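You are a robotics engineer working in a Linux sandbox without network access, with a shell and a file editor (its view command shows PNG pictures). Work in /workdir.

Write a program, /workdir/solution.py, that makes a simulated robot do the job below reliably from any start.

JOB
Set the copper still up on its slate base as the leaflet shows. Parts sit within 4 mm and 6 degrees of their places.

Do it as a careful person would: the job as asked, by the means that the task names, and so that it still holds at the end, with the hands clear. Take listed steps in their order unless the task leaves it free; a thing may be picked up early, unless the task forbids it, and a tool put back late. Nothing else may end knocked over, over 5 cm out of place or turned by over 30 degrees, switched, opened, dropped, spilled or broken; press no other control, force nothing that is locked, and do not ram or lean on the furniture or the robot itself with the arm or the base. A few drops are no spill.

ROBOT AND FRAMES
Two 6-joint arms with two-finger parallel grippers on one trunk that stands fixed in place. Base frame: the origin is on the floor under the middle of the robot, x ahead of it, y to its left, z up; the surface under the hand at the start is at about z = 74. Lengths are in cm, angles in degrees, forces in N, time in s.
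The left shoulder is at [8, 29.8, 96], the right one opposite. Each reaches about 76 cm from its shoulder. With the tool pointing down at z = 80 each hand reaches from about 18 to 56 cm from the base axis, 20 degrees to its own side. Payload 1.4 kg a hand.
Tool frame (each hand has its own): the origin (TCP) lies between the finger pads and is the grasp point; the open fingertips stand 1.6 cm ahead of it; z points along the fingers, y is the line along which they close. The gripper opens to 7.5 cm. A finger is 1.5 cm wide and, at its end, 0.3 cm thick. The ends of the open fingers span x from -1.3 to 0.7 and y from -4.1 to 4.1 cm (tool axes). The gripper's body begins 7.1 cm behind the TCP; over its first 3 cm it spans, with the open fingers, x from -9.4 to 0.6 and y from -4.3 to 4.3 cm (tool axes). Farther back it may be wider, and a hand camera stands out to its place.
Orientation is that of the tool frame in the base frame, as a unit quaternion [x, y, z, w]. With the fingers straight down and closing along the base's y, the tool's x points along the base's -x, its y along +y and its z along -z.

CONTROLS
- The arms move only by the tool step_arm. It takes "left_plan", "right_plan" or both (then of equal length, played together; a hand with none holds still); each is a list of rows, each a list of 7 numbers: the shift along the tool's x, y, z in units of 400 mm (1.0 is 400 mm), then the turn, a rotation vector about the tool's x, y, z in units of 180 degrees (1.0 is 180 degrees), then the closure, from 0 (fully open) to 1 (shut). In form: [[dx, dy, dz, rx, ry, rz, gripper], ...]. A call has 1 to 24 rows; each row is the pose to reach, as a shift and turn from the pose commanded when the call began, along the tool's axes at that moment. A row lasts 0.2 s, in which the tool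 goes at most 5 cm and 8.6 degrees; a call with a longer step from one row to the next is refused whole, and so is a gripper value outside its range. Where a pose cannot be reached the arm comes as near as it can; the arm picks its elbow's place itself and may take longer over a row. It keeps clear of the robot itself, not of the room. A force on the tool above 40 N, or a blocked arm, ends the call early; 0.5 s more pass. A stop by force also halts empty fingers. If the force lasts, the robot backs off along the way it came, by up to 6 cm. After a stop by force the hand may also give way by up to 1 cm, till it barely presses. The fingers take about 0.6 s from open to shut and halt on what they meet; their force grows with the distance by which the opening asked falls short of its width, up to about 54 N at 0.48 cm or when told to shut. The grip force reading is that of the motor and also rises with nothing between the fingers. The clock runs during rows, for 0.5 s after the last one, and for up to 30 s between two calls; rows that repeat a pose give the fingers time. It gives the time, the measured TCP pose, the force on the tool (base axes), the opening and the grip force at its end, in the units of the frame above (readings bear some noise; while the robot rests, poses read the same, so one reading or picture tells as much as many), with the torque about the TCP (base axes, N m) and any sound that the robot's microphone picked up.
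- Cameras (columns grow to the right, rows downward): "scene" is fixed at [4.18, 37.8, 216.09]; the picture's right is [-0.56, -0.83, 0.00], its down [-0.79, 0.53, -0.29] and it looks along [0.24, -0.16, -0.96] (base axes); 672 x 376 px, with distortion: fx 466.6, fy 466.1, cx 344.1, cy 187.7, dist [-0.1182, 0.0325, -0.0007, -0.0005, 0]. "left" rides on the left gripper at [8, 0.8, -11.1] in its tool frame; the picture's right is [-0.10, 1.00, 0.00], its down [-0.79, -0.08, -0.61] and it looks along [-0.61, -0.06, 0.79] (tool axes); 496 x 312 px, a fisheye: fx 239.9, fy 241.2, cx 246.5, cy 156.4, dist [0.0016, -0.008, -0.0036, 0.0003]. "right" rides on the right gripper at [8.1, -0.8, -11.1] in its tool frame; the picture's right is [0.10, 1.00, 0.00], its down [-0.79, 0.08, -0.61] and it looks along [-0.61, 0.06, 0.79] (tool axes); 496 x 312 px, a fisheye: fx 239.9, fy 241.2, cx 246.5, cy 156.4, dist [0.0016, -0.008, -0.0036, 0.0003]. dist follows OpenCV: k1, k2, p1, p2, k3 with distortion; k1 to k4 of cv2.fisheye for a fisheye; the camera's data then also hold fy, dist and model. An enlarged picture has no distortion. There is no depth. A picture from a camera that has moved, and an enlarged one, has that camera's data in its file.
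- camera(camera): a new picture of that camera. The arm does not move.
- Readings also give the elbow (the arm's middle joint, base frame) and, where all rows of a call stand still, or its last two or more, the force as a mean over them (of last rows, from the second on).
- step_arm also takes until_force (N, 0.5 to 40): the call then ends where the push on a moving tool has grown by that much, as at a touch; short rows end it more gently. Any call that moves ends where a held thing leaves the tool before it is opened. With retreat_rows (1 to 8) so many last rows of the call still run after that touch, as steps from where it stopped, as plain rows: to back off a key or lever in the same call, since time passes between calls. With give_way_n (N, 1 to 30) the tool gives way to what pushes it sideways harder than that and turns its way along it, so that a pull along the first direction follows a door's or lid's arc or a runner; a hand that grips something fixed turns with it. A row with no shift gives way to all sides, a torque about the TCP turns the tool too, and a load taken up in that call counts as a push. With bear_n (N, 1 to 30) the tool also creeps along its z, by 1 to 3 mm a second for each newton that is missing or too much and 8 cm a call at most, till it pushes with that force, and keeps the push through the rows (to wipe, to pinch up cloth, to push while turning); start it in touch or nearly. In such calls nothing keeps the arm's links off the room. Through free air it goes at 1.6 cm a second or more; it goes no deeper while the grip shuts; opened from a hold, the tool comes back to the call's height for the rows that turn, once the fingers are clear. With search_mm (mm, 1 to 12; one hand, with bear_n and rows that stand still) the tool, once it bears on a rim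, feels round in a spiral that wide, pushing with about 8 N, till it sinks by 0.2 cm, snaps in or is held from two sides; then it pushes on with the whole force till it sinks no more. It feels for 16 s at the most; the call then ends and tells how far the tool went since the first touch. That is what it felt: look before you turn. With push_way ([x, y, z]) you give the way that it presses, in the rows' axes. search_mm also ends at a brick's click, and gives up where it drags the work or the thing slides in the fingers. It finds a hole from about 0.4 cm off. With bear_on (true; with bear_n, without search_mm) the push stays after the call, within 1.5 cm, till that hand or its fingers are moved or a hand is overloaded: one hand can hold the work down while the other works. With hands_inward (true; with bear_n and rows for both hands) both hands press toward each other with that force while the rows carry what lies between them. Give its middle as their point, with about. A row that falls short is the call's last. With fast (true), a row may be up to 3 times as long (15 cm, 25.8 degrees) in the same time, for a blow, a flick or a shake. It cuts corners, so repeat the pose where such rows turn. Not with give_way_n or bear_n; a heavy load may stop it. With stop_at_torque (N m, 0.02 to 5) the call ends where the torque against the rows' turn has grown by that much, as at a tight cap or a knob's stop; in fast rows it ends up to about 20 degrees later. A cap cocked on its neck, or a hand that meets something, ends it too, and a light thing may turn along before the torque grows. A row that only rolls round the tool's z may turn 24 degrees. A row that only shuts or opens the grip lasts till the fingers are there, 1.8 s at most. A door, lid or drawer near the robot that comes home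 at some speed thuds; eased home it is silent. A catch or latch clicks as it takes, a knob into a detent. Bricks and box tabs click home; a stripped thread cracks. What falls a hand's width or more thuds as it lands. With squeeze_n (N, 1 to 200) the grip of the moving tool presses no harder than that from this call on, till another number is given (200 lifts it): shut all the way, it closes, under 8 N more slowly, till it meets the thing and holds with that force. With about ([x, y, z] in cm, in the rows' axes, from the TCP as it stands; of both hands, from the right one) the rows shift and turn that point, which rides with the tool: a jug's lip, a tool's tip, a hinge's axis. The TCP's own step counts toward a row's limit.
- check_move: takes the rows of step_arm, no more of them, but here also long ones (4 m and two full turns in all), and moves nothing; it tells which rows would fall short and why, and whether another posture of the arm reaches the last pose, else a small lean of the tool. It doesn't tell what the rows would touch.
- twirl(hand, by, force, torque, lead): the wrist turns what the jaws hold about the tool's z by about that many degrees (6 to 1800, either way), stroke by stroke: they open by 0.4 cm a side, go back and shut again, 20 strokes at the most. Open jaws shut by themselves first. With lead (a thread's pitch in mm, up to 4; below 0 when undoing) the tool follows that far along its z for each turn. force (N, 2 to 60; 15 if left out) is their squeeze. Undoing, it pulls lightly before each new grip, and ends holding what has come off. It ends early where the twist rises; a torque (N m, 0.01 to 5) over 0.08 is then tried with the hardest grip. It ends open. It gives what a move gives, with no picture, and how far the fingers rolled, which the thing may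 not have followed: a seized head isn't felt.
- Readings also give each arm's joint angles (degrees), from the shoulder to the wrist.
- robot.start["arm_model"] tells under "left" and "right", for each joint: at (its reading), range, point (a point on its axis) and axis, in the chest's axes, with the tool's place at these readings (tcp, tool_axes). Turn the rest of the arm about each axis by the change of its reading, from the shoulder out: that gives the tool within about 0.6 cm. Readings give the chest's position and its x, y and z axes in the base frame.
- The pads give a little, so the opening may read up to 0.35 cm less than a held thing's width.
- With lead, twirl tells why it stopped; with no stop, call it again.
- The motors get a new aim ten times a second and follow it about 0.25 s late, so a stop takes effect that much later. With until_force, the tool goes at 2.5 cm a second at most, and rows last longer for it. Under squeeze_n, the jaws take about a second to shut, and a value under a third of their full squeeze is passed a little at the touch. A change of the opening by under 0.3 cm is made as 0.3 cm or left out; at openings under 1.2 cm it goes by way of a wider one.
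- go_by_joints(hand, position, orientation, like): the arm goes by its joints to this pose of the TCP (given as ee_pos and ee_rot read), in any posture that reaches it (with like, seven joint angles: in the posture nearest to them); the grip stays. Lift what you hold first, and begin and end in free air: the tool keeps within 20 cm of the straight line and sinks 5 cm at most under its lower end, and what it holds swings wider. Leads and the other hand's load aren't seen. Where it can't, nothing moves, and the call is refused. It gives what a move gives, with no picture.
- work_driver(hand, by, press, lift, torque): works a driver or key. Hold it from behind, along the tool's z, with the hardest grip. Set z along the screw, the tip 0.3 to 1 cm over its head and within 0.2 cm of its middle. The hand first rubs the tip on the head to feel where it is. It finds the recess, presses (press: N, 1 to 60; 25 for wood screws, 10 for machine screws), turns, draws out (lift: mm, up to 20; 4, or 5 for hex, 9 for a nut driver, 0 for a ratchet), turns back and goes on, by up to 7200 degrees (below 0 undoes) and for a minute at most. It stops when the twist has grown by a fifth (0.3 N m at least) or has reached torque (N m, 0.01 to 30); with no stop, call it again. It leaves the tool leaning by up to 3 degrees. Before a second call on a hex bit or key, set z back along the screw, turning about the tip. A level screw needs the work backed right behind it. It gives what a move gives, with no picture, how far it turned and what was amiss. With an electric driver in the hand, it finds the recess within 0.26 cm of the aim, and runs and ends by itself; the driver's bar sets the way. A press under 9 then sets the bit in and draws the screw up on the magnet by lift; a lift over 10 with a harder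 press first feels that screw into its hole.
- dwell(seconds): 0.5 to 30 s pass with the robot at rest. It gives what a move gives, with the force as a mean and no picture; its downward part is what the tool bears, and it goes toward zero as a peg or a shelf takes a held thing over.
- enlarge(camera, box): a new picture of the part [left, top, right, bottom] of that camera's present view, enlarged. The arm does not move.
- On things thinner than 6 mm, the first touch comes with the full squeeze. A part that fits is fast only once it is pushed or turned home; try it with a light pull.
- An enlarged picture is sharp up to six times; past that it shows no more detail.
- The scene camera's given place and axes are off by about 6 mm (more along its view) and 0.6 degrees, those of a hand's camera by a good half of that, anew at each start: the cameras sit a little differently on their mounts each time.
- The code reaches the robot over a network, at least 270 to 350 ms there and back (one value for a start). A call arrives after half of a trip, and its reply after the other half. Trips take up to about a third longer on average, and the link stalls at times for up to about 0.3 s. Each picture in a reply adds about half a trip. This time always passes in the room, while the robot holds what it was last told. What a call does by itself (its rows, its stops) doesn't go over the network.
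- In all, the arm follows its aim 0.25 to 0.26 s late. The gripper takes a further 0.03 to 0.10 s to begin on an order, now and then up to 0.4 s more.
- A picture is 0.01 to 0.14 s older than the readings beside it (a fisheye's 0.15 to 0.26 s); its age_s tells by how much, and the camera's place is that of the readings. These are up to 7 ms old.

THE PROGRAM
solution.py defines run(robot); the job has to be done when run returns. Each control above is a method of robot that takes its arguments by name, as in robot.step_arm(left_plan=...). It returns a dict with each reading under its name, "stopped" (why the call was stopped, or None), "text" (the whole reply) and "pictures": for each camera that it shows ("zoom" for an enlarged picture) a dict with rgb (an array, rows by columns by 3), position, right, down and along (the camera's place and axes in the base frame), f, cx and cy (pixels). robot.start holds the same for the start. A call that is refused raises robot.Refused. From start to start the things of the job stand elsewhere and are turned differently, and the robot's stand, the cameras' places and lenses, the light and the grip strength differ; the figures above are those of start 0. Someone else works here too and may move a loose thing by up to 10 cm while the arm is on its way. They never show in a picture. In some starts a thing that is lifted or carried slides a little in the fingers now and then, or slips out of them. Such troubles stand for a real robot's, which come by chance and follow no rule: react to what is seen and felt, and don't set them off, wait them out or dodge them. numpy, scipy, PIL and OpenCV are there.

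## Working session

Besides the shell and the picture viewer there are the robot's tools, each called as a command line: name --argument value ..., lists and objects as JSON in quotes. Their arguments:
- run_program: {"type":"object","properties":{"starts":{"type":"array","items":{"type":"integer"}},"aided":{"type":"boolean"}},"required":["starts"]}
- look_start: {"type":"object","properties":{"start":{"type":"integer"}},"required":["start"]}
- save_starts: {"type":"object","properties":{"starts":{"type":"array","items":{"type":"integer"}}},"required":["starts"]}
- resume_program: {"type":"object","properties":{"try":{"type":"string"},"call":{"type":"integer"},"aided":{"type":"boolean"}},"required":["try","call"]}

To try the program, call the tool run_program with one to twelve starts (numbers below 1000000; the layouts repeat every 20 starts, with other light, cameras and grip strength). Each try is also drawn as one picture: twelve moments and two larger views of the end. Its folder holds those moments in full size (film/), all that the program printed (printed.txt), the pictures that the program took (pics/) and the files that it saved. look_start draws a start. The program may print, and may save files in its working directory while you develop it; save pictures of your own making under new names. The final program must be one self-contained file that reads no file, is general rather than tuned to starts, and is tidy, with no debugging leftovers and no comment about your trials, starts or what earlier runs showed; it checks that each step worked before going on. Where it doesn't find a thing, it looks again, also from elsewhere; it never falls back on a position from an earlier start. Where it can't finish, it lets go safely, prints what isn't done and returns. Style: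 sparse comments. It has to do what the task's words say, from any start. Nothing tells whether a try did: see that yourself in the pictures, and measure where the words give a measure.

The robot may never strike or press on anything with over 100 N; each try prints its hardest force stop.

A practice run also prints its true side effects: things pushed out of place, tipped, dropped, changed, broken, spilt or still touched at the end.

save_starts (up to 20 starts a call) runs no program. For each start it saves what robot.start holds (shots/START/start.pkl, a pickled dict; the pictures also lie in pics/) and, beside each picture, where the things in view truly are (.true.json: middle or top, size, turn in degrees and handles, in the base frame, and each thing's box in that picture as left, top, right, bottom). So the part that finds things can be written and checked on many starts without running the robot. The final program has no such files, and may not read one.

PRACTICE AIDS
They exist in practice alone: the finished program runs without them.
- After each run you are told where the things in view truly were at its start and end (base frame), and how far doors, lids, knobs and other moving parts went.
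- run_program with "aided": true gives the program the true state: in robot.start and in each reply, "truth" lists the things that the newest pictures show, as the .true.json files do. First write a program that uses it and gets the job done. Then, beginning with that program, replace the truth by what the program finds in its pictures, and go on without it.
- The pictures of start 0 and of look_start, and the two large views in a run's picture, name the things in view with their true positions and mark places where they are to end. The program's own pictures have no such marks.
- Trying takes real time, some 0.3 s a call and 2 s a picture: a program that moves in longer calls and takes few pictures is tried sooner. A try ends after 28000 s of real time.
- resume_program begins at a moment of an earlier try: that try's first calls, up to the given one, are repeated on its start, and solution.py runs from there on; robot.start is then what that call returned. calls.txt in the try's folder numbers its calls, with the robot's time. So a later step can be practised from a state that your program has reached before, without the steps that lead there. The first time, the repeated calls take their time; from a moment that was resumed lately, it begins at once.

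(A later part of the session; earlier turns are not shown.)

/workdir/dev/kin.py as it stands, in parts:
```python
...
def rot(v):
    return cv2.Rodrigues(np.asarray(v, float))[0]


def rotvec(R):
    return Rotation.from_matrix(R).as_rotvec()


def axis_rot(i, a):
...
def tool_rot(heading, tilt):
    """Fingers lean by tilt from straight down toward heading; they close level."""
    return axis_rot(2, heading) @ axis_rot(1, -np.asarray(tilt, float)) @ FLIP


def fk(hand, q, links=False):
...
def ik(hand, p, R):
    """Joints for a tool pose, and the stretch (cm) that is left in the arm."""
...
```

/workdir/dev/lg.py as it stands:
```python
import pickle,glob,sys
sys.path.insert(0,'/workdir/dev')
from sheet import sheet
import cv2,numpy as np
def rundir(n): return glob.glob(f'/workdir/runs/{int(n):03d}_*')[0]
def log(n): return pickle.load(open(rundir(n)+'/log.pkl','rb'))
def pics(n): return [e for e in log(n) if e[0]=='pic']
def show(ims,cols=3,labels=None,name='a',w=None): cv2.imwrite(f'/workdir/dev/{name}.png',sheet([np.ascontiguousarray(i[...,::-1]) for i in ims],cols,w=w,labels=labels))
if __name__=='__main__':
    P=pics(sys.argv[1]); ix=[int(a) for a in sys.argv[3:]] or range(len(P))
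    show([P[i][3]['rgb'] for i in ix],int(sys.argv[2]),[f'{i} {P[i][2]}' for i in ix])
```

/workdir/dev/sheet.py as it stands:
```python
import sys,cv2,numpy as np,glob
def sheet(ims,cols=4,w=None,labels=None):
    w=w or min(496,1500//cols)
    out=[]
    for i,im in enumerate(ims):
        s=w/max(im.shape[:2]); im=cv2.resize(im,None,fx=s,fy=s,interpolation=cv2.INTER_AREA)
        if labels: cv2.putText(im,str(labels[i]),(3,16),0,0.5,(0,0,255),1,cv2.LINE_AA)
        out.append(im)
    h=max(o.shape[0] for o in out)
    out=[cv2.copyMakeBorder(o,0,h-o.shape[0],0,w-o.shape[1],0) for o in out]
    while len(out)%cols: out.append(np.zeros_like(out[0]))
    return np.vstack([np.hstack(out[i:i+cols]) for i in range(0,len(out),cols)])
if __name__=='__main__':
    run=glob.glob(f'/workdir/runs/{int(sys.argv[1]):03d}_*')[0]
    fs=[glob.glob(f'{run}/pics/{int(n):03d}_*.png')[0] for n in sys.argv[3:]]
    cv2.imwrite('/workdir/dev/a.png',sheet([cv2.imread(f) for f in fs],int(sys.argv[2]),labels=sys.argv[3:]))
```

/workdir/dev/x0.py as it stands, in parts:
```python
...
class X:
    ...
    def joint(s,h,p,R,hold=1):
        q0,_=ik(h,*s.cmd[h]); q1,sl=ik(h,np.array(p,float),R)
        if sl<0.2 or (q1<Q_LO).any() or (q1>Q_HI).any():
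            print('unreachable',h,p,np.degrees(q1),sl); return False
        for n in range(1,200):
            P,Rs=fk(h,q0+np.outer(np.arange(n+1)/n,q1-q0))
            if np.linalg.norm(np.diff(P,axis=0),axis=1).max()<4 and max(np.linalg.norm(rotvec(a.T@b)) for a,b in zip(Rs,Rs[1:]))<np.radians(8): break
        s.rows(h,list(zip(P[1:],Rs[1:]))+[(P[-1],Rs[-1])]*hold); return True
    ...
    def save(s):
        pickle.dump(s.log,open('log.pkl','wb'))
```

View /workdir/dev/a.png

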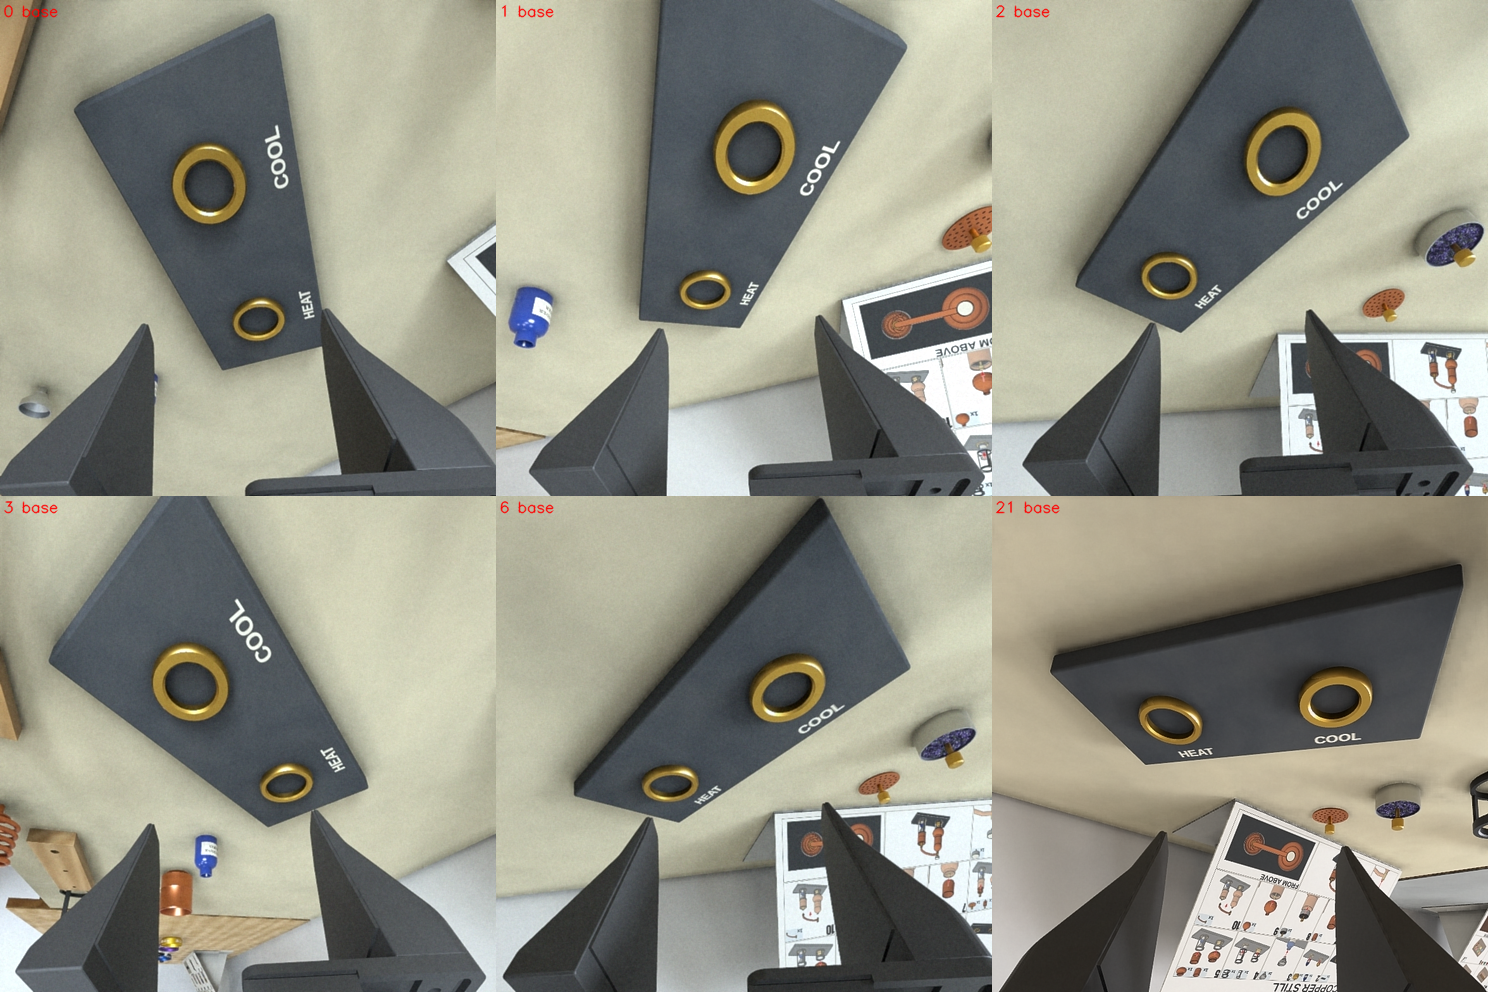

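```bash
cd /workdir; cat > dev/geo.py <<'EOF'
from kin import *
from scipy.spatial import ConvexHull

# ---------------------------------------------------------------- shapes
# outline() gives points on a shape's edges as seen from an eye: places, tangents,
# outward directions and whether each is a silhouette. hits() casts rays.


def unit(v):
    v = np.asarray(v, float)
    return v / np.maximum(np.linalg.norm(v, axis=-1, keepdims=True), 1e-12)


def spread(length, step):
    n = int(length / step + 0.7)
    return (np.arange(n) + 0.5) / max(n, 1)


class Lathe:
    """A solid turned about z; the (radius, height) profile runs anticlockwise."""

    def __init__(self, profile, at=(0, 0, 0)):
        p = np.array(profile, float)
        self.at, self.a, self.d = np.array(at, float), p, np.roll(p, -1, 0) - p
        self.n = unit(self.d[:, ::-1] * [1, -1])
        self.n[np.abs(self.n[:, 0]) < 1e-4, 0] = 1e-4
        self.c = (self.n * p).sum(1)

    def outline(self, eye, step):
        eye = eye - self.at
        rho, a0 = max(np.hypot(*eye[:2]), 1e-6), np.arctan2(eye[1], eye[0])
        rows = []
        for k, ((r, z), d, n) in enumerate(zip(self.a, self.d, self.n)):
            if r > 0.01:
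                m = self.n[k - 1]
                a = a0 + 2 * np.pi * spread(2 * np.pi * r, min(step, r * 0.6))
                front = [v[0] * (rho * np.cos(a - a0) - r) + v[1] * (eye[2] - z) > 0 for v in (m, n)]
                convex = m[0] * n[1] - m[1] * n[0] > 0
                rim = (front[0] != front[1]) & convex
                keep = rim | (front[0] & front[1] & (m @ n < 0.8))
                o = unit(m + n)
                rows.append(np.column_stack([a, np.tile([r, z, 0, 0, *o], (len(a), 1)), rim])[keep])
            cos = (self.c[k] - n[1] * eye[2]) / (n[0] * rho)
            if abs(cos) < 1 and n[0] > 0:
                t = spread(np.hypot(*d), step)
                for a in a0 + np.arccos(cos) * np.array([1, -1]):
                    rows.append(np.column_stack([t * 0 + a, r + t * d[0], z + t * d[1],
                                                 np.tile([*unit(d), *n, 1], (len(t), 1))]))
        a, r, z, tr, tz, nr, nz, rim = np.vstack(rows).T
        c, s, round_ = np.cos(a), np.sin(a), (tr == 0) & (tz == 0)
        return (np.column_stack([r * c, r * s, z]) + self.at,
                np.column_stack([tr * c - round_ * s, tr * s + round_ * c, tz]),
                np.column_stack([nr * c, nr * s, nz]), rim > 0)

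    def hits(self, P, D):
        P = P - self.at
        nr, nz = self.n[:, :1], self.n[:, 1:]
        e, g = self.c[:, None] - nz * P[:, 2], nz * D[:, 2]
        pp, pd, dd = (P[:, :2] ** 2).sum(1), (P[:, :2] * D[:, :2]).sum(1), (D[:, :2] ** 2).sum(1)
        A, B, C = nr ** 2 * dd - g * g + 1e-14, nr ** 2 * pd + e * g, nr ** 2 * pp - e * e
        disc = B * B - A * C
        t = (-B + np.sqrt(np.maximum(disc, 0)) * np.array([1, -1])[:, None, None]) / A
        r = np.sqrt(np.maximum(pp + t * (2 * pd + t * dd), 0)) - self.a[:, :1]
        z = P[:, 2] + t * D[:, 2] - self.a[:, 1:]
        s = r * self.d[:, :1] + z * self.d[:, 1:]
        ok = (disc > 0) & (t > 0) & (t < 1) & (s >= 0) & (s <= (self.d ** 2).sum(1)[:, None])
        return (ok & (np.abs(r * nr + z * nz) < 0.01)).any((0, 1))


class Hull:
    """A convex solid."""

    def __init__(self, corners):
        self.v = np.array(corners, float)
        h = ConvexHull(self.v)
        self.planes = np.unique(h.equations.round(6), axis=0)
        self.edges = [(*self.v[np.delete(h.simplices[i], k)], h.equations[i, :3], h.equations[j, :3])
                      for i, near in enumerate(h.neighbors) for k, j in enumerate(near)
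                      if i < j and h.equations[i, :3] @ h.equations[j, :3] < 0.999]

    def outline(self, eye, step):
        rows = [np.zeros((0, 10))]
        for a, b, m, n in self.edges:
            front = int(m @ (eye - a) > 0) + int(n @ (eye - a) > 0)
            if front == 1 or (front == 2 and m @ n < 0.8):
                t = spread(np.linalg.norm(b - a), step)
                rows.append(np.hstack([a + np.outer(t, b - a),
                                       np.tile([*unit(b - a), *unit(m + n), front == 1], (len(t), 1))]))
        rows = np.vstack(rows)
        return rows[:, :3], rows[:, 3:6], rows[:, 6:9], rows[:, 9] > 0

    def hits(self, P, D):
        rate = D @ self.planes[:, :3].T + 1e-12
        t = -(P @ self.planes[:, :3].T + self.planes[:, 3]) / rate
        return np.where(rate < 0, t, 0).max(1).clip(0) < np.where(rate > 0, t, 1).min(1).clip(None, 1)


class Tube:
    """A round tube along a polyline."""

    def __init__(self, points, radius):
        p = np.array(points, float)
        self.a, self.d, self.r = p[:-1], np.diff(p, axis=0), radius
        self.s = np.r_[0, np.cumsum(np.linalg.norm(self.d, axis=1))]

    def outline(self, eye, step):
        s = spread(self.s[-1], step) * self.s[-1]
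        k = np.searchsorted(self.s, s) - 1
        T = unit(self.d[k])
        P = self.a[k] + T * (s - self.s[k])[:, None]
        O = unit(np.cross(T, eye - P))
        O = np.vstack([O, -O])
        return np.vstack([P, P]) + self.r * O, np.vstack([T, T]), O, np.ones(len(O), bool)

    def hits(self, P, D):
        dd, aa, ad = (D * D).sum(1)[:, None], (self.d ** 2).sum(1), D @ self.d.T
        w = P[:, None] - self.a
        wd, wa = np.einsum("nmi,ni->nm", w, D), np.einsum("nmi,mi->nm", w, self.d)
        s = ((wa * dd - wd * ad) / (aa * dd - ad * ad + 1e-9)).clip(0, 1)
        t = ((s * ad - wd) / dd).clip(0, 1)
        gap = w + t[..., None] * D[:, None] - s[..., None] * self.d
        return ((gap ** 2).sum(2) < self.r ** 2).any(1)


def block(lo, hi, turn=0.0):
    corners = [[x, y, z] for x in (lo[0], hi[0]) for y in (lo[1], hi[1]) for z in (lo[2], hi[2])]
    return Hull(corners @ axis_rot(2, turn).T)
EOF
cat > dev/b1.py <<'EOF'
from lg import *
from geo import *
from scipy.ndimage import map_coordinates
def ring(ri,ro,h,c,x,z=1.5): return Lathe([(ri,z),(ro,z),(ro,z+h-c),(ro-c,z+h),(ri+c,z+h),(ri,z+h-c)],(x,0,0))
shape=[block((-13,-6,0),(13,6,1.5)),ring(1.95,2.3,.8,.1,-6.5),ring(1.75,2.3,.8,.1,6.5)]
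def outline(shape,eye,step):
    P,T,O,rim=[np.concatenate(a) for a in zip(*[s.outline(eye,step) for s in shape])]
    Q=P+0.02*O; hid=np.any([s.hits(Q,eye-Q) for s in shape],0)
    return P[~hid],T[~hid],O[~hid],rim[~hid]
def proj(p,X): return X[:,:2]/X[:,2:]*p['f']+[p['cx'],p['cy']]
def fit(p,shape,R,t,ranges=(40,25,12,6,3,3)):
    im=cv2.GaussianBlur(p['rgb'].astype(np.float32),(0,0),1.0)
    for L in ranges:
        P,T,O,rim=outline(shape,-R.T@t,0.25)
        if L>7: P,T=P[rim&(P[:,2]<1.51)],T[rim&(P[:,2]<1.51)]
        X=P@R.T+t; u=proj(p,X); d=unit(proj(p,X+0.01*T@R.T)-u); n=d[:,::-1]*[1,-1]
        ok=(u>3).all(1)&(u<493).all(1); P,X,u,n=P[ok],X[ok],u[ok],n[ok]
        s=np.arange(-L-1,L+2); g=u[:,None]+s[None,:,None]*n[:,None]
        c=cv2.remap(im,g[...,0].astype(np.float32),g[...,1].astype(np.float32),1,borderMode=cv2.BORDER_REPLICATE)
        m=np.linalg.norm(c[:,2:]-c[:,:-2],axis=2); k=m[:,1:-1].argmax(1)+1; i=np.arange(len(k))
        a,b,cc=m[i,k-1],m[i,k],m[i,k+1]; off=s[1:-1][k]+np.clip(0.5*(a-cc)/(a-2*b+cc-1e-6),-1,1); tg=u+off[:,None]*n; w0=(b>15)*1.
        for it in range(10):
            X=P@R.T+t; r=((proj(p,X)-tg)*n).sum(1)
            g=np.column_stack([n,-(n*X[:,:2]).sum(1)/X[:,2]])*p['f']/X[:,2:]
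            J=np.hstack([np.cross(X-t,g),g]); w=w0/(1+(r/max(0.5,L/6))**2)**(1 if it<5 else 2)
            H=J.T@(J*w[:,None]); x=-np.linalg.solve(H+np.diag([100,100,100,.1,.1,.1]),J.T@(w*r))
            R=rot(x[:3])@R; t=t+x[3:]
    return R,t,(np.abs(r)<1).mean()
def draw(p,shape,R,t,step=0.25,k=1):
    im=cv2.resize(p['rgb'],None,fx=k,fy=k,interpolation=cv2.INTER_CUBIC); P,T,O,rim=outline(shape,-R.T@t,step)
    for u,r in zip(proj(p,P@R.T+t),rim): cv2.circle(im,tuple((((u+.5)*k-.5)*16).astype(int)),12,(255,0,0) if r else (0,255,0),-1,cv2.LINE_AA,4)
    return im
if __name__=='__main__':
    np.set_printoptions(precision=2,suppress=True,linewidth=200)
    Rw=axis_rot(2,np.radians(143));tw=np.array([53.5,6.7,74]);ims=[];res=[]
    for i,e in enumerate(pics(5)):
        p=e[3];h=e[1];C=np.array([p['right'],p['down'],p['along']])
        R,t,q=fit(p,shape,C@Rw,C@(tw-p['position']))
        ims.append(draw(p,shape,R,t))
        Ct=R@Rw.T; ot=tw-Ct.T@t
        E=Ct.T@C; tcp=np.array(e[4][h+'_ee_pos']); Rt=Rotation.from_quat(e[4][h+'_ee_rot']).as_matrix()
        tt=ot+E@(tcp-p['position'])
        qq=ik(h,tcp,Rt)[0]
        print(i,h[0],'%.2f'%q,'rot tool',np.degrees(Rt.T@rotvec(E)),'world',np.degrees(rotvec(E)),'tcp',tt-tcp,'dq',np.degrees(ik(h,tt,E@Rt)[0]-qq),np.degrees(qq).round())
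        res.append((h,q,tcp,Rt,tt,E@Rt))
    pickle.dump(res,open('/workdir/dev/b1.pkl','wb'))
    show([ims[i] for i in (0,1,2,3,6,21)])
EOF
cd dev; python3 b1.py
```

```text
0 l 0.59 rot tool [-0.7   4.68  2.4 ] world [ 4.38  2.14 -2.1 ] tcp [ 0.02  0.46 -0.69] dq [-0.61  4.5  -6.48  5.95  2.66 -2.16] [-24.  43.  61.  61.  -6. -23.]
1 l 0.65 rot tool [-2.34  3.55  3.33] world [ 4.32  2.75 -1.72] tcp [ 0.32  0.86 -1.04] dq [ 0.4   3.94 -4.94  5.02  1.19 -3.  ] [-30.  33.  83.  36.   9.  16.]
2 l 0.58 rot tool [-4.46  0.65  4.15] world [ 5.29  2.   -2.37] tcp [-0.18  0.49 -0.87] dq [-0.81  5.96 -9.34  7.14  3.12 -2.41] [-30.  54.  44.  67.  14.  42.]
3 l 0.57 rot tool [1.58 4.41 1.43] world [ 3.84  2.19 -2.1 ] tcp [-0.15  0.08 -1.01] dq [-0.95  3.62 -4.74  5.24  2.47 -2.21] [-17.  35.  79.  45. -24. -46.]
4 l 0.62 rot tool [1.49 4.38 1.13] world [ 3.73  2.29 -1.86] tcp [-0.04  0.31 -1.03] dq [-0.63  3.7  -4.78  5.24  2.4  -2.23] [-17.  35.  81.  45. -24. -46.]
5 l 0.56 rot tool [1.49 4.1  1.55] world [ 3.75  1.81 -2.02] tcp [ 0.03 -0.03 -0.86] dq [-0.97  3.63 -5.17  5.36  2.41 -2.32] [-17.  34.  78.  44. -26. -47.]
6 l 0.66 rot tool [-4.24  0.02  5.01] world [ 6.04  1.79 -1.83] tcp [ 0.31  0.81 -0.96] dq [-0.12  3.95 -4.3   4.12  2.76 -3.07] [-40.  34.  83.  43.  28.  51.]
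7 l 0.60 rot tool [-3.65  2.42  4.62] world [ 5.86  1.93 -1.56] tcp [ 0.06  0.38 -1.15] dq [-0.79  3.76 -3.86  4.17  2.82 -2.68] [-34.  24.  97.  27.  17.  24.]
8 l 0.54 rot tool [-1.32  4.45  2.94] world [ 4.42  2.11 -2.5 ] tcp [-0.06  0.31 -0.65] dq [-0.8   5.06 -7.67  6.52  2.62 -2.25] [-26.  48.  54.  64.  -3. -14.]
9 l 0.50 rot tool [0.24 5.88 2.46] world [ 5.83  0.96 -2.39] tcp [-0.42 -0.2  -0.65] dq [-2.1   3.57 -5.6   5.59  4.81 -1.52] [-22.  47.  61.  57. -19. -49.]
10 l 0.61 rot tool [1.67 4.46 1.49] world [ 3.94  2.19 -2.13] tcp [-0.06  0.44 -0.89] dq [-0.51  4.52 -6.69  6.36  2.46 -2.31] [-21.  47.  62.  57. -19. -49.]
11 l 0.52 rot tool [0.33 5.72 2.58] world [ 5.8   0.76 -2.31] tcp [-0.41 -0.27 -0.62] dq [-2.15  3.42 -5.53  5.56  4.81 -1.66] [-22.  45.  61.  55. -20. -49.]
12 l 0.64 rot tool [-2.77  3.23  3.09] world [ 4.    2.67 -2.14] tcp [ 0.26  0.81 -0.8 ] dq [  0.2    6.4  -10.15   7.69   1.58  -2.85] [-28.  48.  49.  66.   6.  19.]
13 l 0.55 rot tool [-4.58  0.96  3.5 ] world [ 5.01  1.91 -2.31] tcp [-0.07  0.66 -0.84] dq [ -0.58   6.69 -10.91   7.95   3.1   -2.3 ] [-29.  56.  42.  71.   8.  39.]
14 l 0.51 rot tool [-1.23  4.6   2.89] world [ 4.49  2.23 -2.43] tcp [-0.07  0.31 -0.84] dq [-0.79  5.06 -7.37  6.4   2.57 -2.29] [-26.  47.  57.  60.  -4. -14.]
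15 l 0.61 rot tool [-4.05 -1.14  4.84] world [ 5.72  2.   -2.1 ] tcp [ 0.2   0.76 -0.74] dq [-0.21  5.08 -7.3   5.89  2.88 -2.85] [-38.  48.  54.  66.  28.  65.]
16 l 0.64 rot tool [-4.1  -1.07  4.85] world [ 5.65  2.25 -2.11] tcp [ 0.21  0.79 -0.79] dq [-0.14  5.24 -7.38  5.96  2.77 -2.77] [-38.  49.  55.  66.  29.  66.]
17 l 0.63 rot tool [-3.85 -1.15  5.1 ] world [ 5.75  1.9  -2.35] tcp [ 0.04  0.51 -0.76] dq [-0.55  4.99 -7.15  5.82  2.87 -2.83] [-38.  47.  54.  65.  28.  65.]
18 l 0.53 rot tool [-2.93  3.22  4.06] world [ 5.39  1.96 -1.56] tcp [ 0.1   0.5  -1.19] dq [-0.55  3.49 -3.47  3.94  2.43 -2.8 ] [-32.  22. 107.  17.  11.  14.]
19 l 0.61 rot tool [-1.01  4.54  2.55] world [ 4.7   2.04 -1.39] tcp [-0.05  0.28 -1.26] dq [-0.9   3.11 -3.26  4.23  2.62 -2.44] [-23.  21. 109.  14. -10. -13.]
20 r 0.62 rot tool [ 1.54 -1.36 -1.04] world [-0.44 -2.26  0.11] tcp [-0.13  0.23 -0.08] dq [ 0.88 -1.36  3.03 -3.18 -1.88  0.25] [37. 44. 68. 38.  3.  5.]
21 r 0.53 rot tool [ 1.23 -0.77 -1.2 ] world [-1.03 -1.57  0.18] tcp [0.03 0.49 0.07] dq [ 1.07  0.36 -0.39 -0.51 -1.97  0.41] [41. 31. 88. 24. -5. -7.]
22 r 0.64 rot tool [ 0.94 -2.04 -0.97] world [-0.1  -2.39  0.53] tcp [-0.36  0.33 -0.14] dq [ 1.07 -3.22  6.63 -5.16 -1.71  0.16] [ 40.  52.  44.  61.  -5. -10.]
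23 r 0.59 rot tool [-0.48 -2.02 -0.23] world [-0.01 -2.04  0.45] tcp [-0.29  0.19  0.07] dq [ 0.82 -2.29  4.82 -4.04 -1.57  0.38] [ 50.  53.  47.  55. -31. -50.]
24 r 0.63 rot tool [-0.49 -1.98 -0.58] world [-0.2  -1.96  0.8 ] tcp [-0.52  0.45 -0.17] dq [ 1.22 -1.75  4.28 -3.76 -1.68  0.28] [ 50.  55.  49.  54. -31. -51.]
25 r 0.57 rot tool [-0.37 -1.96 -0.18] world [-0.11 -1.97  0.32] tcp [-0.3   0.18 -0.02] dq [ 0.84 -2.1   4.66 -3.88 -1.66  0.29] [ 50.  53.  48.  54. -33. -51.]
26 r 0.63 rot tool [ 0.77 -1.79 -0.76] world [-0.39 -2.05  0.16] tcp [-0.33  0.32 -0.07] dq [ 1.11 -0.99  2.51 -2.76 -1.95  0.22] [ 44.  38.  75.  32. -15. -19.]
27 r 0.62 rot tool [ 1.07 -1.64 -1.08] world [-0.32 -2.19  0.33] tcp [-0.32  0.32 -0.02] dq [ 1.07 -1.4   3.   -3.09 -1.79  0.29] [40. 40. 73. 34. -3. -5.]
28 r 0.63 rot tool [ 0.09 -2.24 -0.46] world [ 0.1  -2.27  0.33] tcp [-0.25  0.1  -0.18] dq [ 0.76 -3.45  7.3  -5.62 -1.55  0.28] [ 44.  52.  43.  60. -15. -31.]
29 r 0.57 rot tool [ 1.81 -0.61 -1.33] world [-0.49 -2.25  0.33] tcp [-0.25  0.34 -0.17] dq [ 1.04 -1.65  3.58 -3.53 -1.77  0.06] [32. 45. 67. 44. 14. 27.]
30 r 0.63 rot tool [ 1.69 -0.54 -1.46] world [-0.47 -2.19  0.51] tcp [-0.24  0.34 -0.21] dq [ 1.02 -1.51  3.35 -3.38 -1.66  0.19] [32. 44. 69. 44. 15. 28.]
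31 r 0.55 rot tool [ 1.94 -0.68 -1.1 ] world [-0.44 -2.29 -0.03] tcp [-0.03  0.14 -0.03] dq [ 0.7  -1.63  3.27 -3.33 -1.75  0.11] [32. 43. 67. 43. 14. 27.]
32 r 0.55 rot tool [ 1.62 -0.97 -1.15] world [-0.41 -2.17  0.13] tcp [-0.1   0.16 -0.12] dq [ 0.75 -1.56  3.35 -3.28 -1.68  0.28] [35. 42. 65. 43. 10. 16.]
33 r 0.62 rot tool [ 1.65  0.53 -1.74] world [-0.55 -2.35  0.44] tcp [-0.18  0.39 -0.23] dq [ 0.93 -3.19  6.58 -5.23 -1.62  0.07] [26. 58. 39. 64. 31. 58.]
34 r 0.50 rot tool [ 1.71  0.13 -1.21] world [-1.34 -1.61 -0.13] tcp [0.11 0.5  0.03] dq [ 1.15  0.33 -0.52 -0.35 -2.37  0.21] [33. 34. 85. 23. 13. 16.]
35 r 0.58 rot tool [ 1.6   0.21 -1.72] world [-0.59 -2.24  0.42] tcp [-0.15  0.38 -0.14] dq [ 0.94 -1.66  3.37 -3.4  -1.59  0.17] [25. 44. 64. 48. 29. 49.]
36 r 0.63 rot tool [ 1.46  0.37 -1.79] world [-0.66 -2.16  0.62] tcp [-0.15  0.39 -0.3 ] dq [ 0.96 -1.42  3.24 -3.35 -1.56  0.27] [26. 47. 63. 50. 30. 50.]
37 r 0.53 rot tool [ 1.81  0.17 -1.51] world [-0.56 -2.29  0.08] tcp [ 0.01  0.16 -0.11] dq [ 0.64 -1.72  3.45 -3.49 -1.58  0.17] [25. 44. 63. 48. 29. 49.]
38 r 0.50 rot tool [ 0.94  0.72 -1.32] world [-1.1  -1.27  0.56] tcp [ 0.49  0.36 -0.12] dq [ 0.6   1.07 -1.69  0.26 -1.44  0.67] [26. 41. 74. 41. 26. 42.]
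39 r 0.55 rot tool [ 1.82  0.06 -1.39] world [-0.57 -2.22  0.  ] tcp [ 0.01  0.14 -0.11] dq [ 0.63 -1.53  3.22 -3.27 -1.69  0.2 ] [29. 48. 62. 43. 27. 42.]
```

View /workdir/dev/a.png

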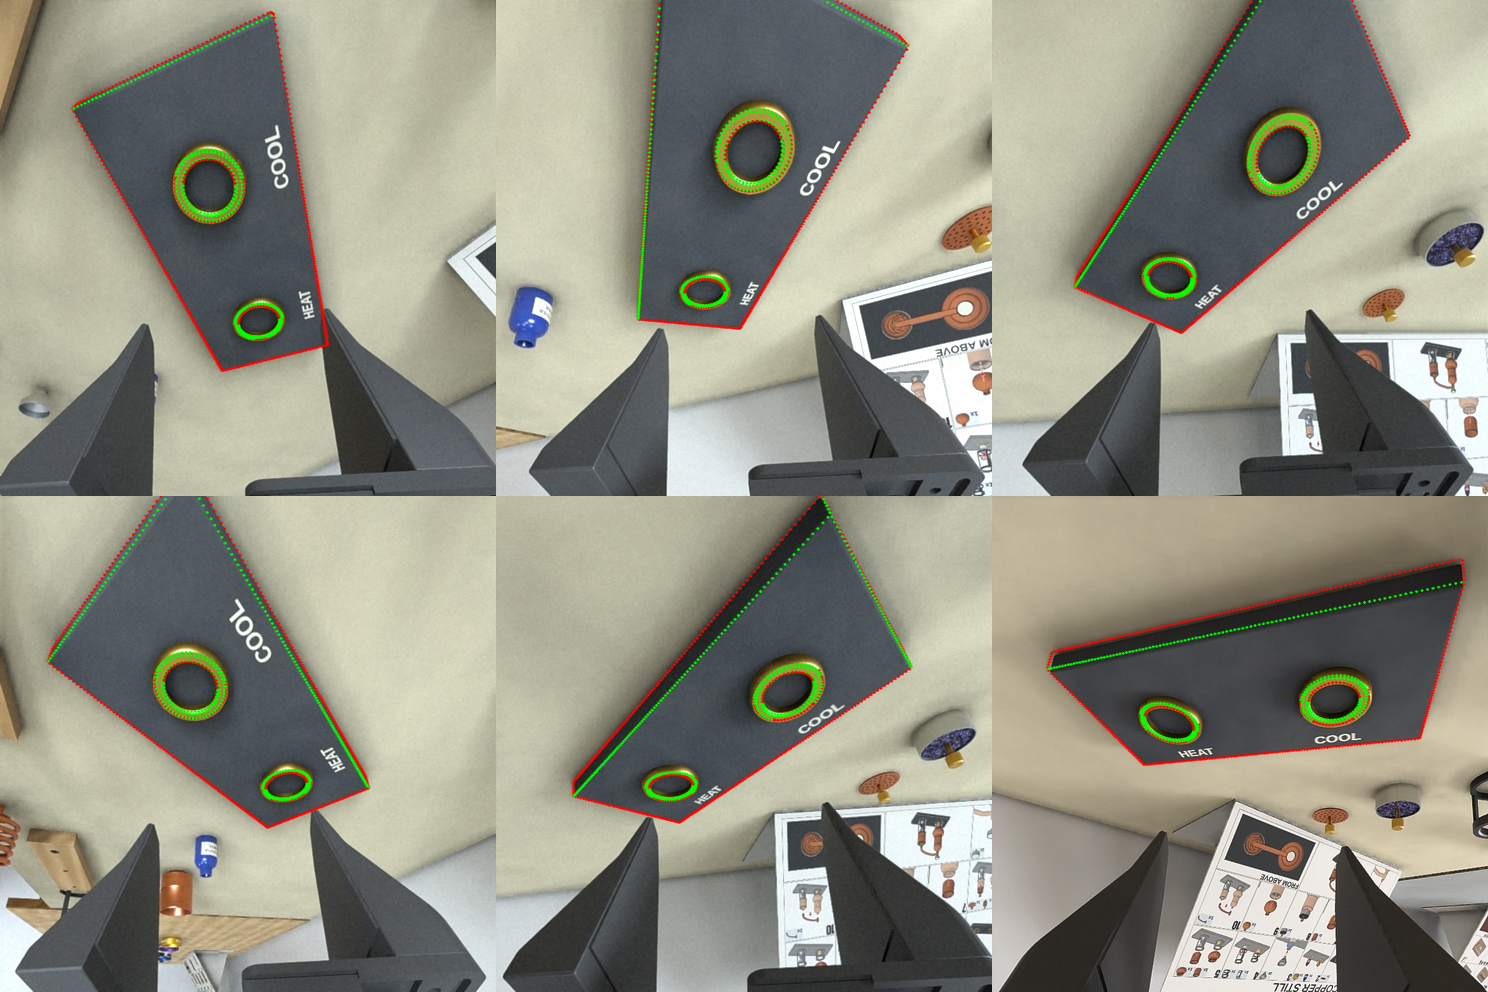

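```bash
cd /workdir; cat > dev/e2.py <<'EOF'
def run(robot):
    x=X(robot); h='left'
    for p,R in (([52,15,90],tool_rot(np.radians(-10),np.radians(35))),([40,12,88],tool_rot(np.radians(-50),np.radians(10)))):
        x.joint(h,p,R); q,_=ik(h,np.array(p,float),R)
        sc=np.radians([0.3,1,1,0.7,0.6,0.6])
        x.log.append(('mark','loop'))
        for a in list(np.arange(0,2.01,.1))+list(np.arange(2,-2.01,-.2))+list(np.arange(-2,2.01,.4)):
            x.rows(h,[fk(h,q+sc*a*[1,1,-1,1,1,1])])
        x.log.append(('mark','rand'))
        rng=np.random.default_rng(0)
        for i in range(25):
            x.rows(h,[fk(h,q+sc*rng.uniform(-2,2,6))]*(1+2*(i%2)))
    x.save()
EOF
cat dev/kin.py dev/x0.py dev/e2.py > solution.py
```

```text
(no output)
```

run_program --starts '[0,21]'

```text
start 0: the program ran to its end; ended at 178 s after 158 calls; force stops 0; side effects: none; picture: runs/006_start0/film.png
truly, at the start (base frame, cm): slate base middle [53.5, 6.7, 75.2], turned 143.0 degrees; spirit burner middle [33.3, 41.5, 75.8], turned -35.0 degrees; low tripod middle [45.6, 34.0, 76.7], turned 91.0 degrees; copper pot middle [48.3, 55.9, 77.3], turned -78.0 degrees; steam plate middle [64.3, 28.6, 75.3], turned -153.0 degrees; copper column middle [36.1, 52.7, 76.9], turned 178.0 degrees; lavender basket middle [54.5, 29.1, 76.2], turned 83.0 degrees; copper dome middle [35.8, 30.5, 76.9], turned 87.0 degrees; blue bottle middle [54.1, -13.7, 76.7], turned 143.0 degrees; bottle funnel middle [44.2, -22.4, 75.6], turned 10.0 degrees; tall tripod middle [32.8, -39.9, 78.9], turned 75.0 degrees; cooling bucket middle [51.6, -27.7, 77.5], turned 74.0 degrees; cooling coil middle [29.8, -10.6, 78.9], turned 115.0 degrees; swan-neck pipe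 middle [34.3, 10.6, 78.0], turned -97.0 degrees; dial thermometer middle [52.3, -38.7, 75.3], turned -81.0 degrees; parts block middle [34.0, -25.0, 75.0], turned -90.0 degrees
truly, at the end (base frame, cm): slate base middle [53.5, 6.7, 75.2], turned 143.0 degrees; spirit burner middle [33.3, 41.5, 75.8], turned -35.0 degrees; low tripod middle [45.6, 34.0, 76.7], turned 91.0 degrees; copper pot middle [48.3, 55.9, 77.3], turned -78.0 degrees; steam plate middle [64.3, 28.6, 75.3], turned -153.0 degrees; copper column middle [36.1, 52.7, 76.9], turned 178.0 degrees; lavender basket middle [54.5, 29.1, 76.2], turned 83.0 degrees; copper dome middle [35.8, 30.5, 76.9], turned 87.0 degrees; blue bottle middle [54.1, -13.7, 76.7], turned 143.0 degrees; bottle funnel middle [44.2, -22.4, 75.6], turned 10.0 degrees; tall tripod middle [32.8, -39.9, 78.9], turned 75.0 degrees; cooling bucket middle [51.6, -27.7, 77.5], turned 74.0 degrees; cooling coil middle [29.8, -10.6, 78.9], turned 115.0 degrees; swan-neck pipe middle [34.3, 10.6, 78.0], turned -97.0 degrees; dial thermometer middle [52.3, -38.7, 75.3], turned -81.0 degrees; pipe rest middle [34.3, 10.6, 76.3], turned -97.0 degrees

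start 21: the program ran to its end; ended at 183 s after 158 calls; force stops 0; side effects: none; picture: runs/006_start21/film.png
truly, at the start (base frame, cm): slate base middle [58.5, 4.8, 75.2], turned -93.0 degrees; spirit burner middle [30.5, 43.3, 75.8], turned 124.0 degrees; low tripod middle [41.3, 39.4, 76.7], turned 119.0 degrees; copper pot middle [62.6, 25.8, 77.3], turned -82.0 degrees; steam plate middle [26.3, 16.9, 75.3], turned 150.0 degrees; copper column middle [57.6, 41.2, 76.9], turned -91.0 degrees; lavender basket middle [29.4, -9.6, 76.2], turned 123.0 degrees; copper dome middle [50.3, 58.3, 76.9], turned 22.0 degrees; blue bottle middle [51.9, -42.4, 76.7], turned -110.0 degrees; bottle funnel middle [45.1, -6.6, 75.6], turned 84.0 degrees; tall tripod middle [54.0, -31.0, 78.9], turned -147.0 degrees; cooling bucket middle [54.5, -18.1, 77.5], turned -53.0 degrees; cooling coil middle [43.0, -32.7, 78.9], turned 68.0 degrees; swan-neck pipe middle [41.6, 7.3, 78.0], turned -105.0 degrees; dial thermometer middle [43.6, -13.2, 75.3], turned 155.0 degrees; parts block middle [34.0, -25.0, 75.0], turned -90.0 degrees
truly, at the end (base frame, cm): slate base middle [58.5, 4.8, 75.2], turned -93.0 degrees; spirit burner middle [30.5, 43.3, 75.8], turned 124.0 degrees; low tripod middle [41.3, 39.4, 76.7], turned 119.0 degrees; copper pot middle [62.6, 25.8, 77.3], turned -82.0 degrees; steam plate middle [26.3, 16.9, 75.3], turned 150.0 degrees; copper column middle [57.6, 41.2, 76.9], turned -91.0 degrees; lavender basket middle [29.4, -9.6, 76.2], turned 123.0 degrees; copper dome middle [50.3, 58.3, 76.9], turned 22.0 degrees; blue bottle middle [51.9, -42.4, 76.7], turned -110.0 degrees; bottle funnel middle [45.1, -6.6, 75.6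], turned 84.0 degrees; tall tripod middle [54.0, -31.0, 78.9], turned -147.0 degrees; cooling bucket middle [54.5, -18.1, 77.5], turned -53.0 degrees; cooling coil middle [43.0, -32.7, 78.9], turned 68.0 degrees; swan-neck pipe middle [41.6, 7.3, 78.0], turned -105.0 degrees; dial thermometer middle [43.6, -13.2, 75.3], turned 155.0 degrees; pipe rest middle [41.6, 7.3, 76.3], turned -105.0 degrees
```

```bash
cd /workdir/dev; ls ../runs; ls -l --time-style=full-iso ../runs/00[67]*/{log.pkl,solution.py}; cat > h1.py <<'EOF'
from lg import *
from kin import *
np.set_printoptions(precision=2,suppress=True,linewidth=200)
def plot(series,name='a',size=(250,250),cols=6):
    ims=[]
    for xs,ys,lab in series:
        im=np.full((*size,3),255,np.uint8); lo=min(xs.min(),ys.min());hi=max(xs.max(),ys.max())
        P=np.column_stack([(xs-lo)/(hi-lo)*230+10,240-(ys-lo)/(hi-lo)*230]).astype(np.int32)
        cv2.polylines(im,[P],False,(180,180,180)); [cv2.circle(im,tuple(p),2,(200,0,0),-1) for p in P]
        cv2.putText(im,f'{lab} rng {hi-lo:.2f}',(3,12),0,.4,(0,0,0)); ims.append(im)
    show(ims,cols,name=name)
S=[]
for n in sys.argv[1:]:
    L=log(n); blocks=[]
    for e in L:
        if e[0]=='mark': blocks.append([])
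        elif blocks:
            h=e[1]; blocks[-1].append((ik(h,*e[2])[0],ik(h,np.array(e[3][h+'_ee_pos']),Rotation.from_quat(e[3][h+'_ee_rot']).as_matrix())[0]))
    for b in blocks[::2]:
        b=np.degrees(np.array(b)); b-=b[0,0]
        for j in range(6): S.append((b[:,0,j],b[:,1,j],f'j{j}'))
plot(S)
EOF
python3 h1.py 6 7
```

```text
002_start0
003_start3
004_start0
005_start0
006_start0
006_start21
-rw-r--r-- 1 agent agent 312356 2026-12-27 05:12:07.091940077 +0000 ../runs/006_start0/log.pkl
-rw-r--r-- 1 agent agent   5644 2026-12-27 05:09:30.472755353 +0000 ../runs/006_start0/solution.py
-rw-r--r-- 1 agent agent 311631 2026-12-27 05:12:00.492244411 +0000 ../runs/006_start21/log.pkl
-rw-r--r-- 1 agent agent   5644 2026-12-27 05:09:27.644572261 +0000 ../runs/006_start21/solution.pyTraceback (most recent call last):
  File "/workdir/dev/h1.py", line 14, in <module>
    L=log(n); blocks=[]
  File "/workdir/dev/lg.py", line 6, in log
    def log(n): return pickle.load(open(rundir(n)+'/log.pkl','rb'))
                                        ~~~~~~^^^
  File "/workdir/dev/lg.py", line 5, in rundir
    def rundir(n): return glob.glob(f'/workdir/runs/{int(n):03d}_*')[0]
                          ~~~~~~~~~~~~~~~~~~~~~~~~~~~~~~~~~~~~~~~~~~^^^
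IndexError: list index out of range
```

View /workdir/dev/a.png

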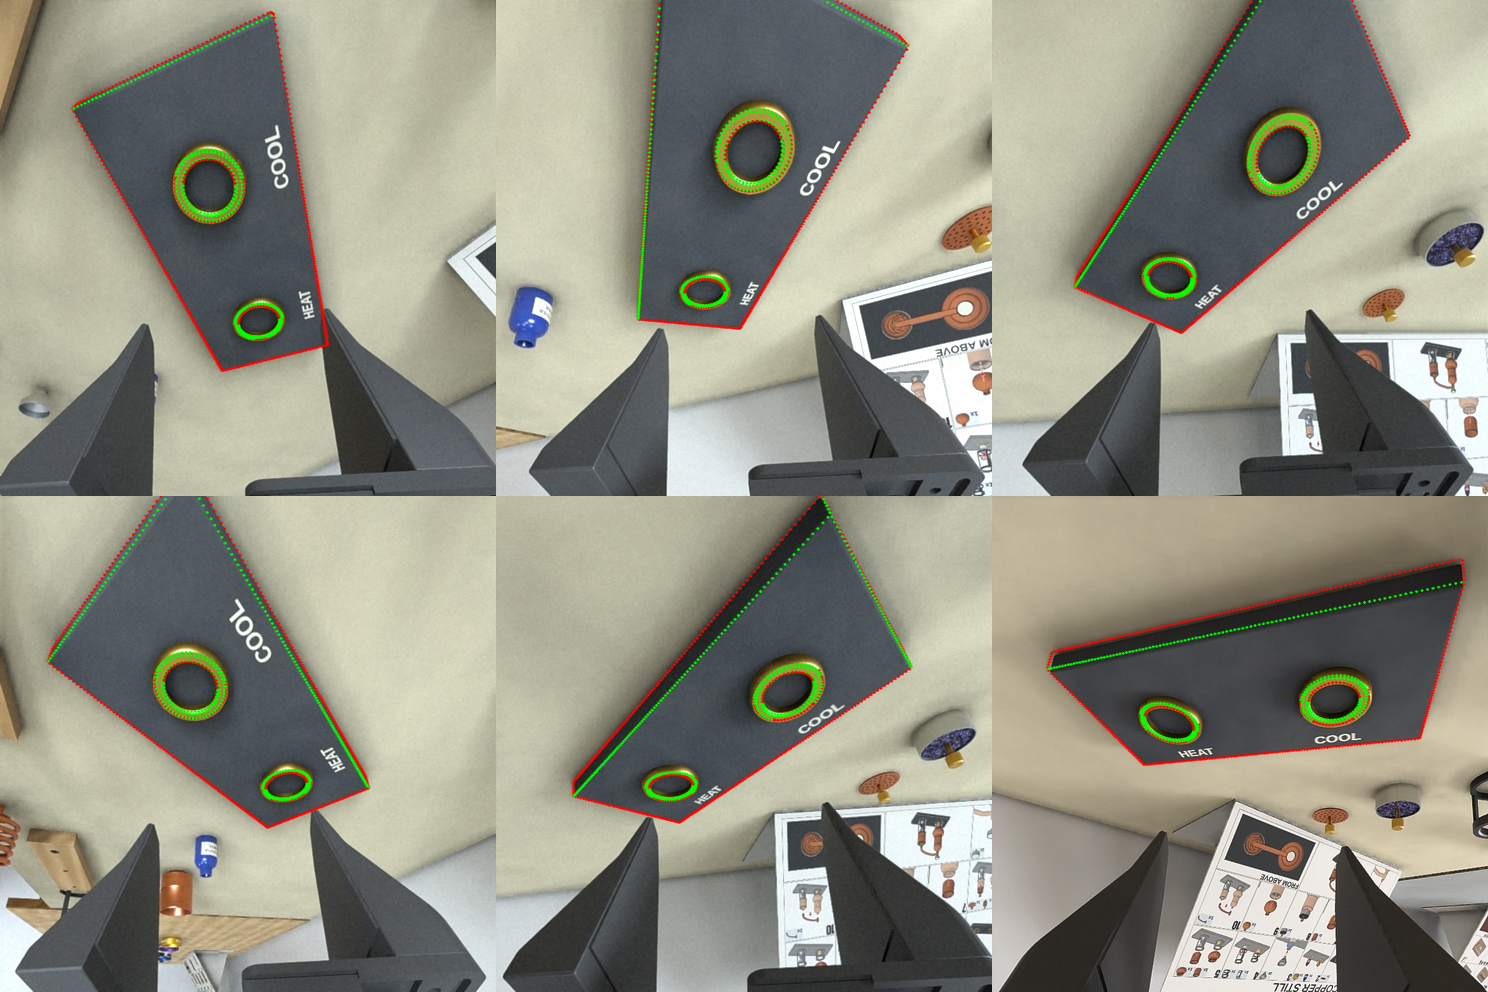

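```bash
cd /workdir/dev; rm -f a.png; sed -i "s|^def rundir.*|def rundir(n):\n    a=str(n).split('.'); return glob.glob(f'/workdir/runs/{int(a[0]):03d}_start'+(a[1] if len(a)>1 else '*'))[0]|" lg.py; python3 h1.py 6.0 6.21
```

```text
(no output)
```

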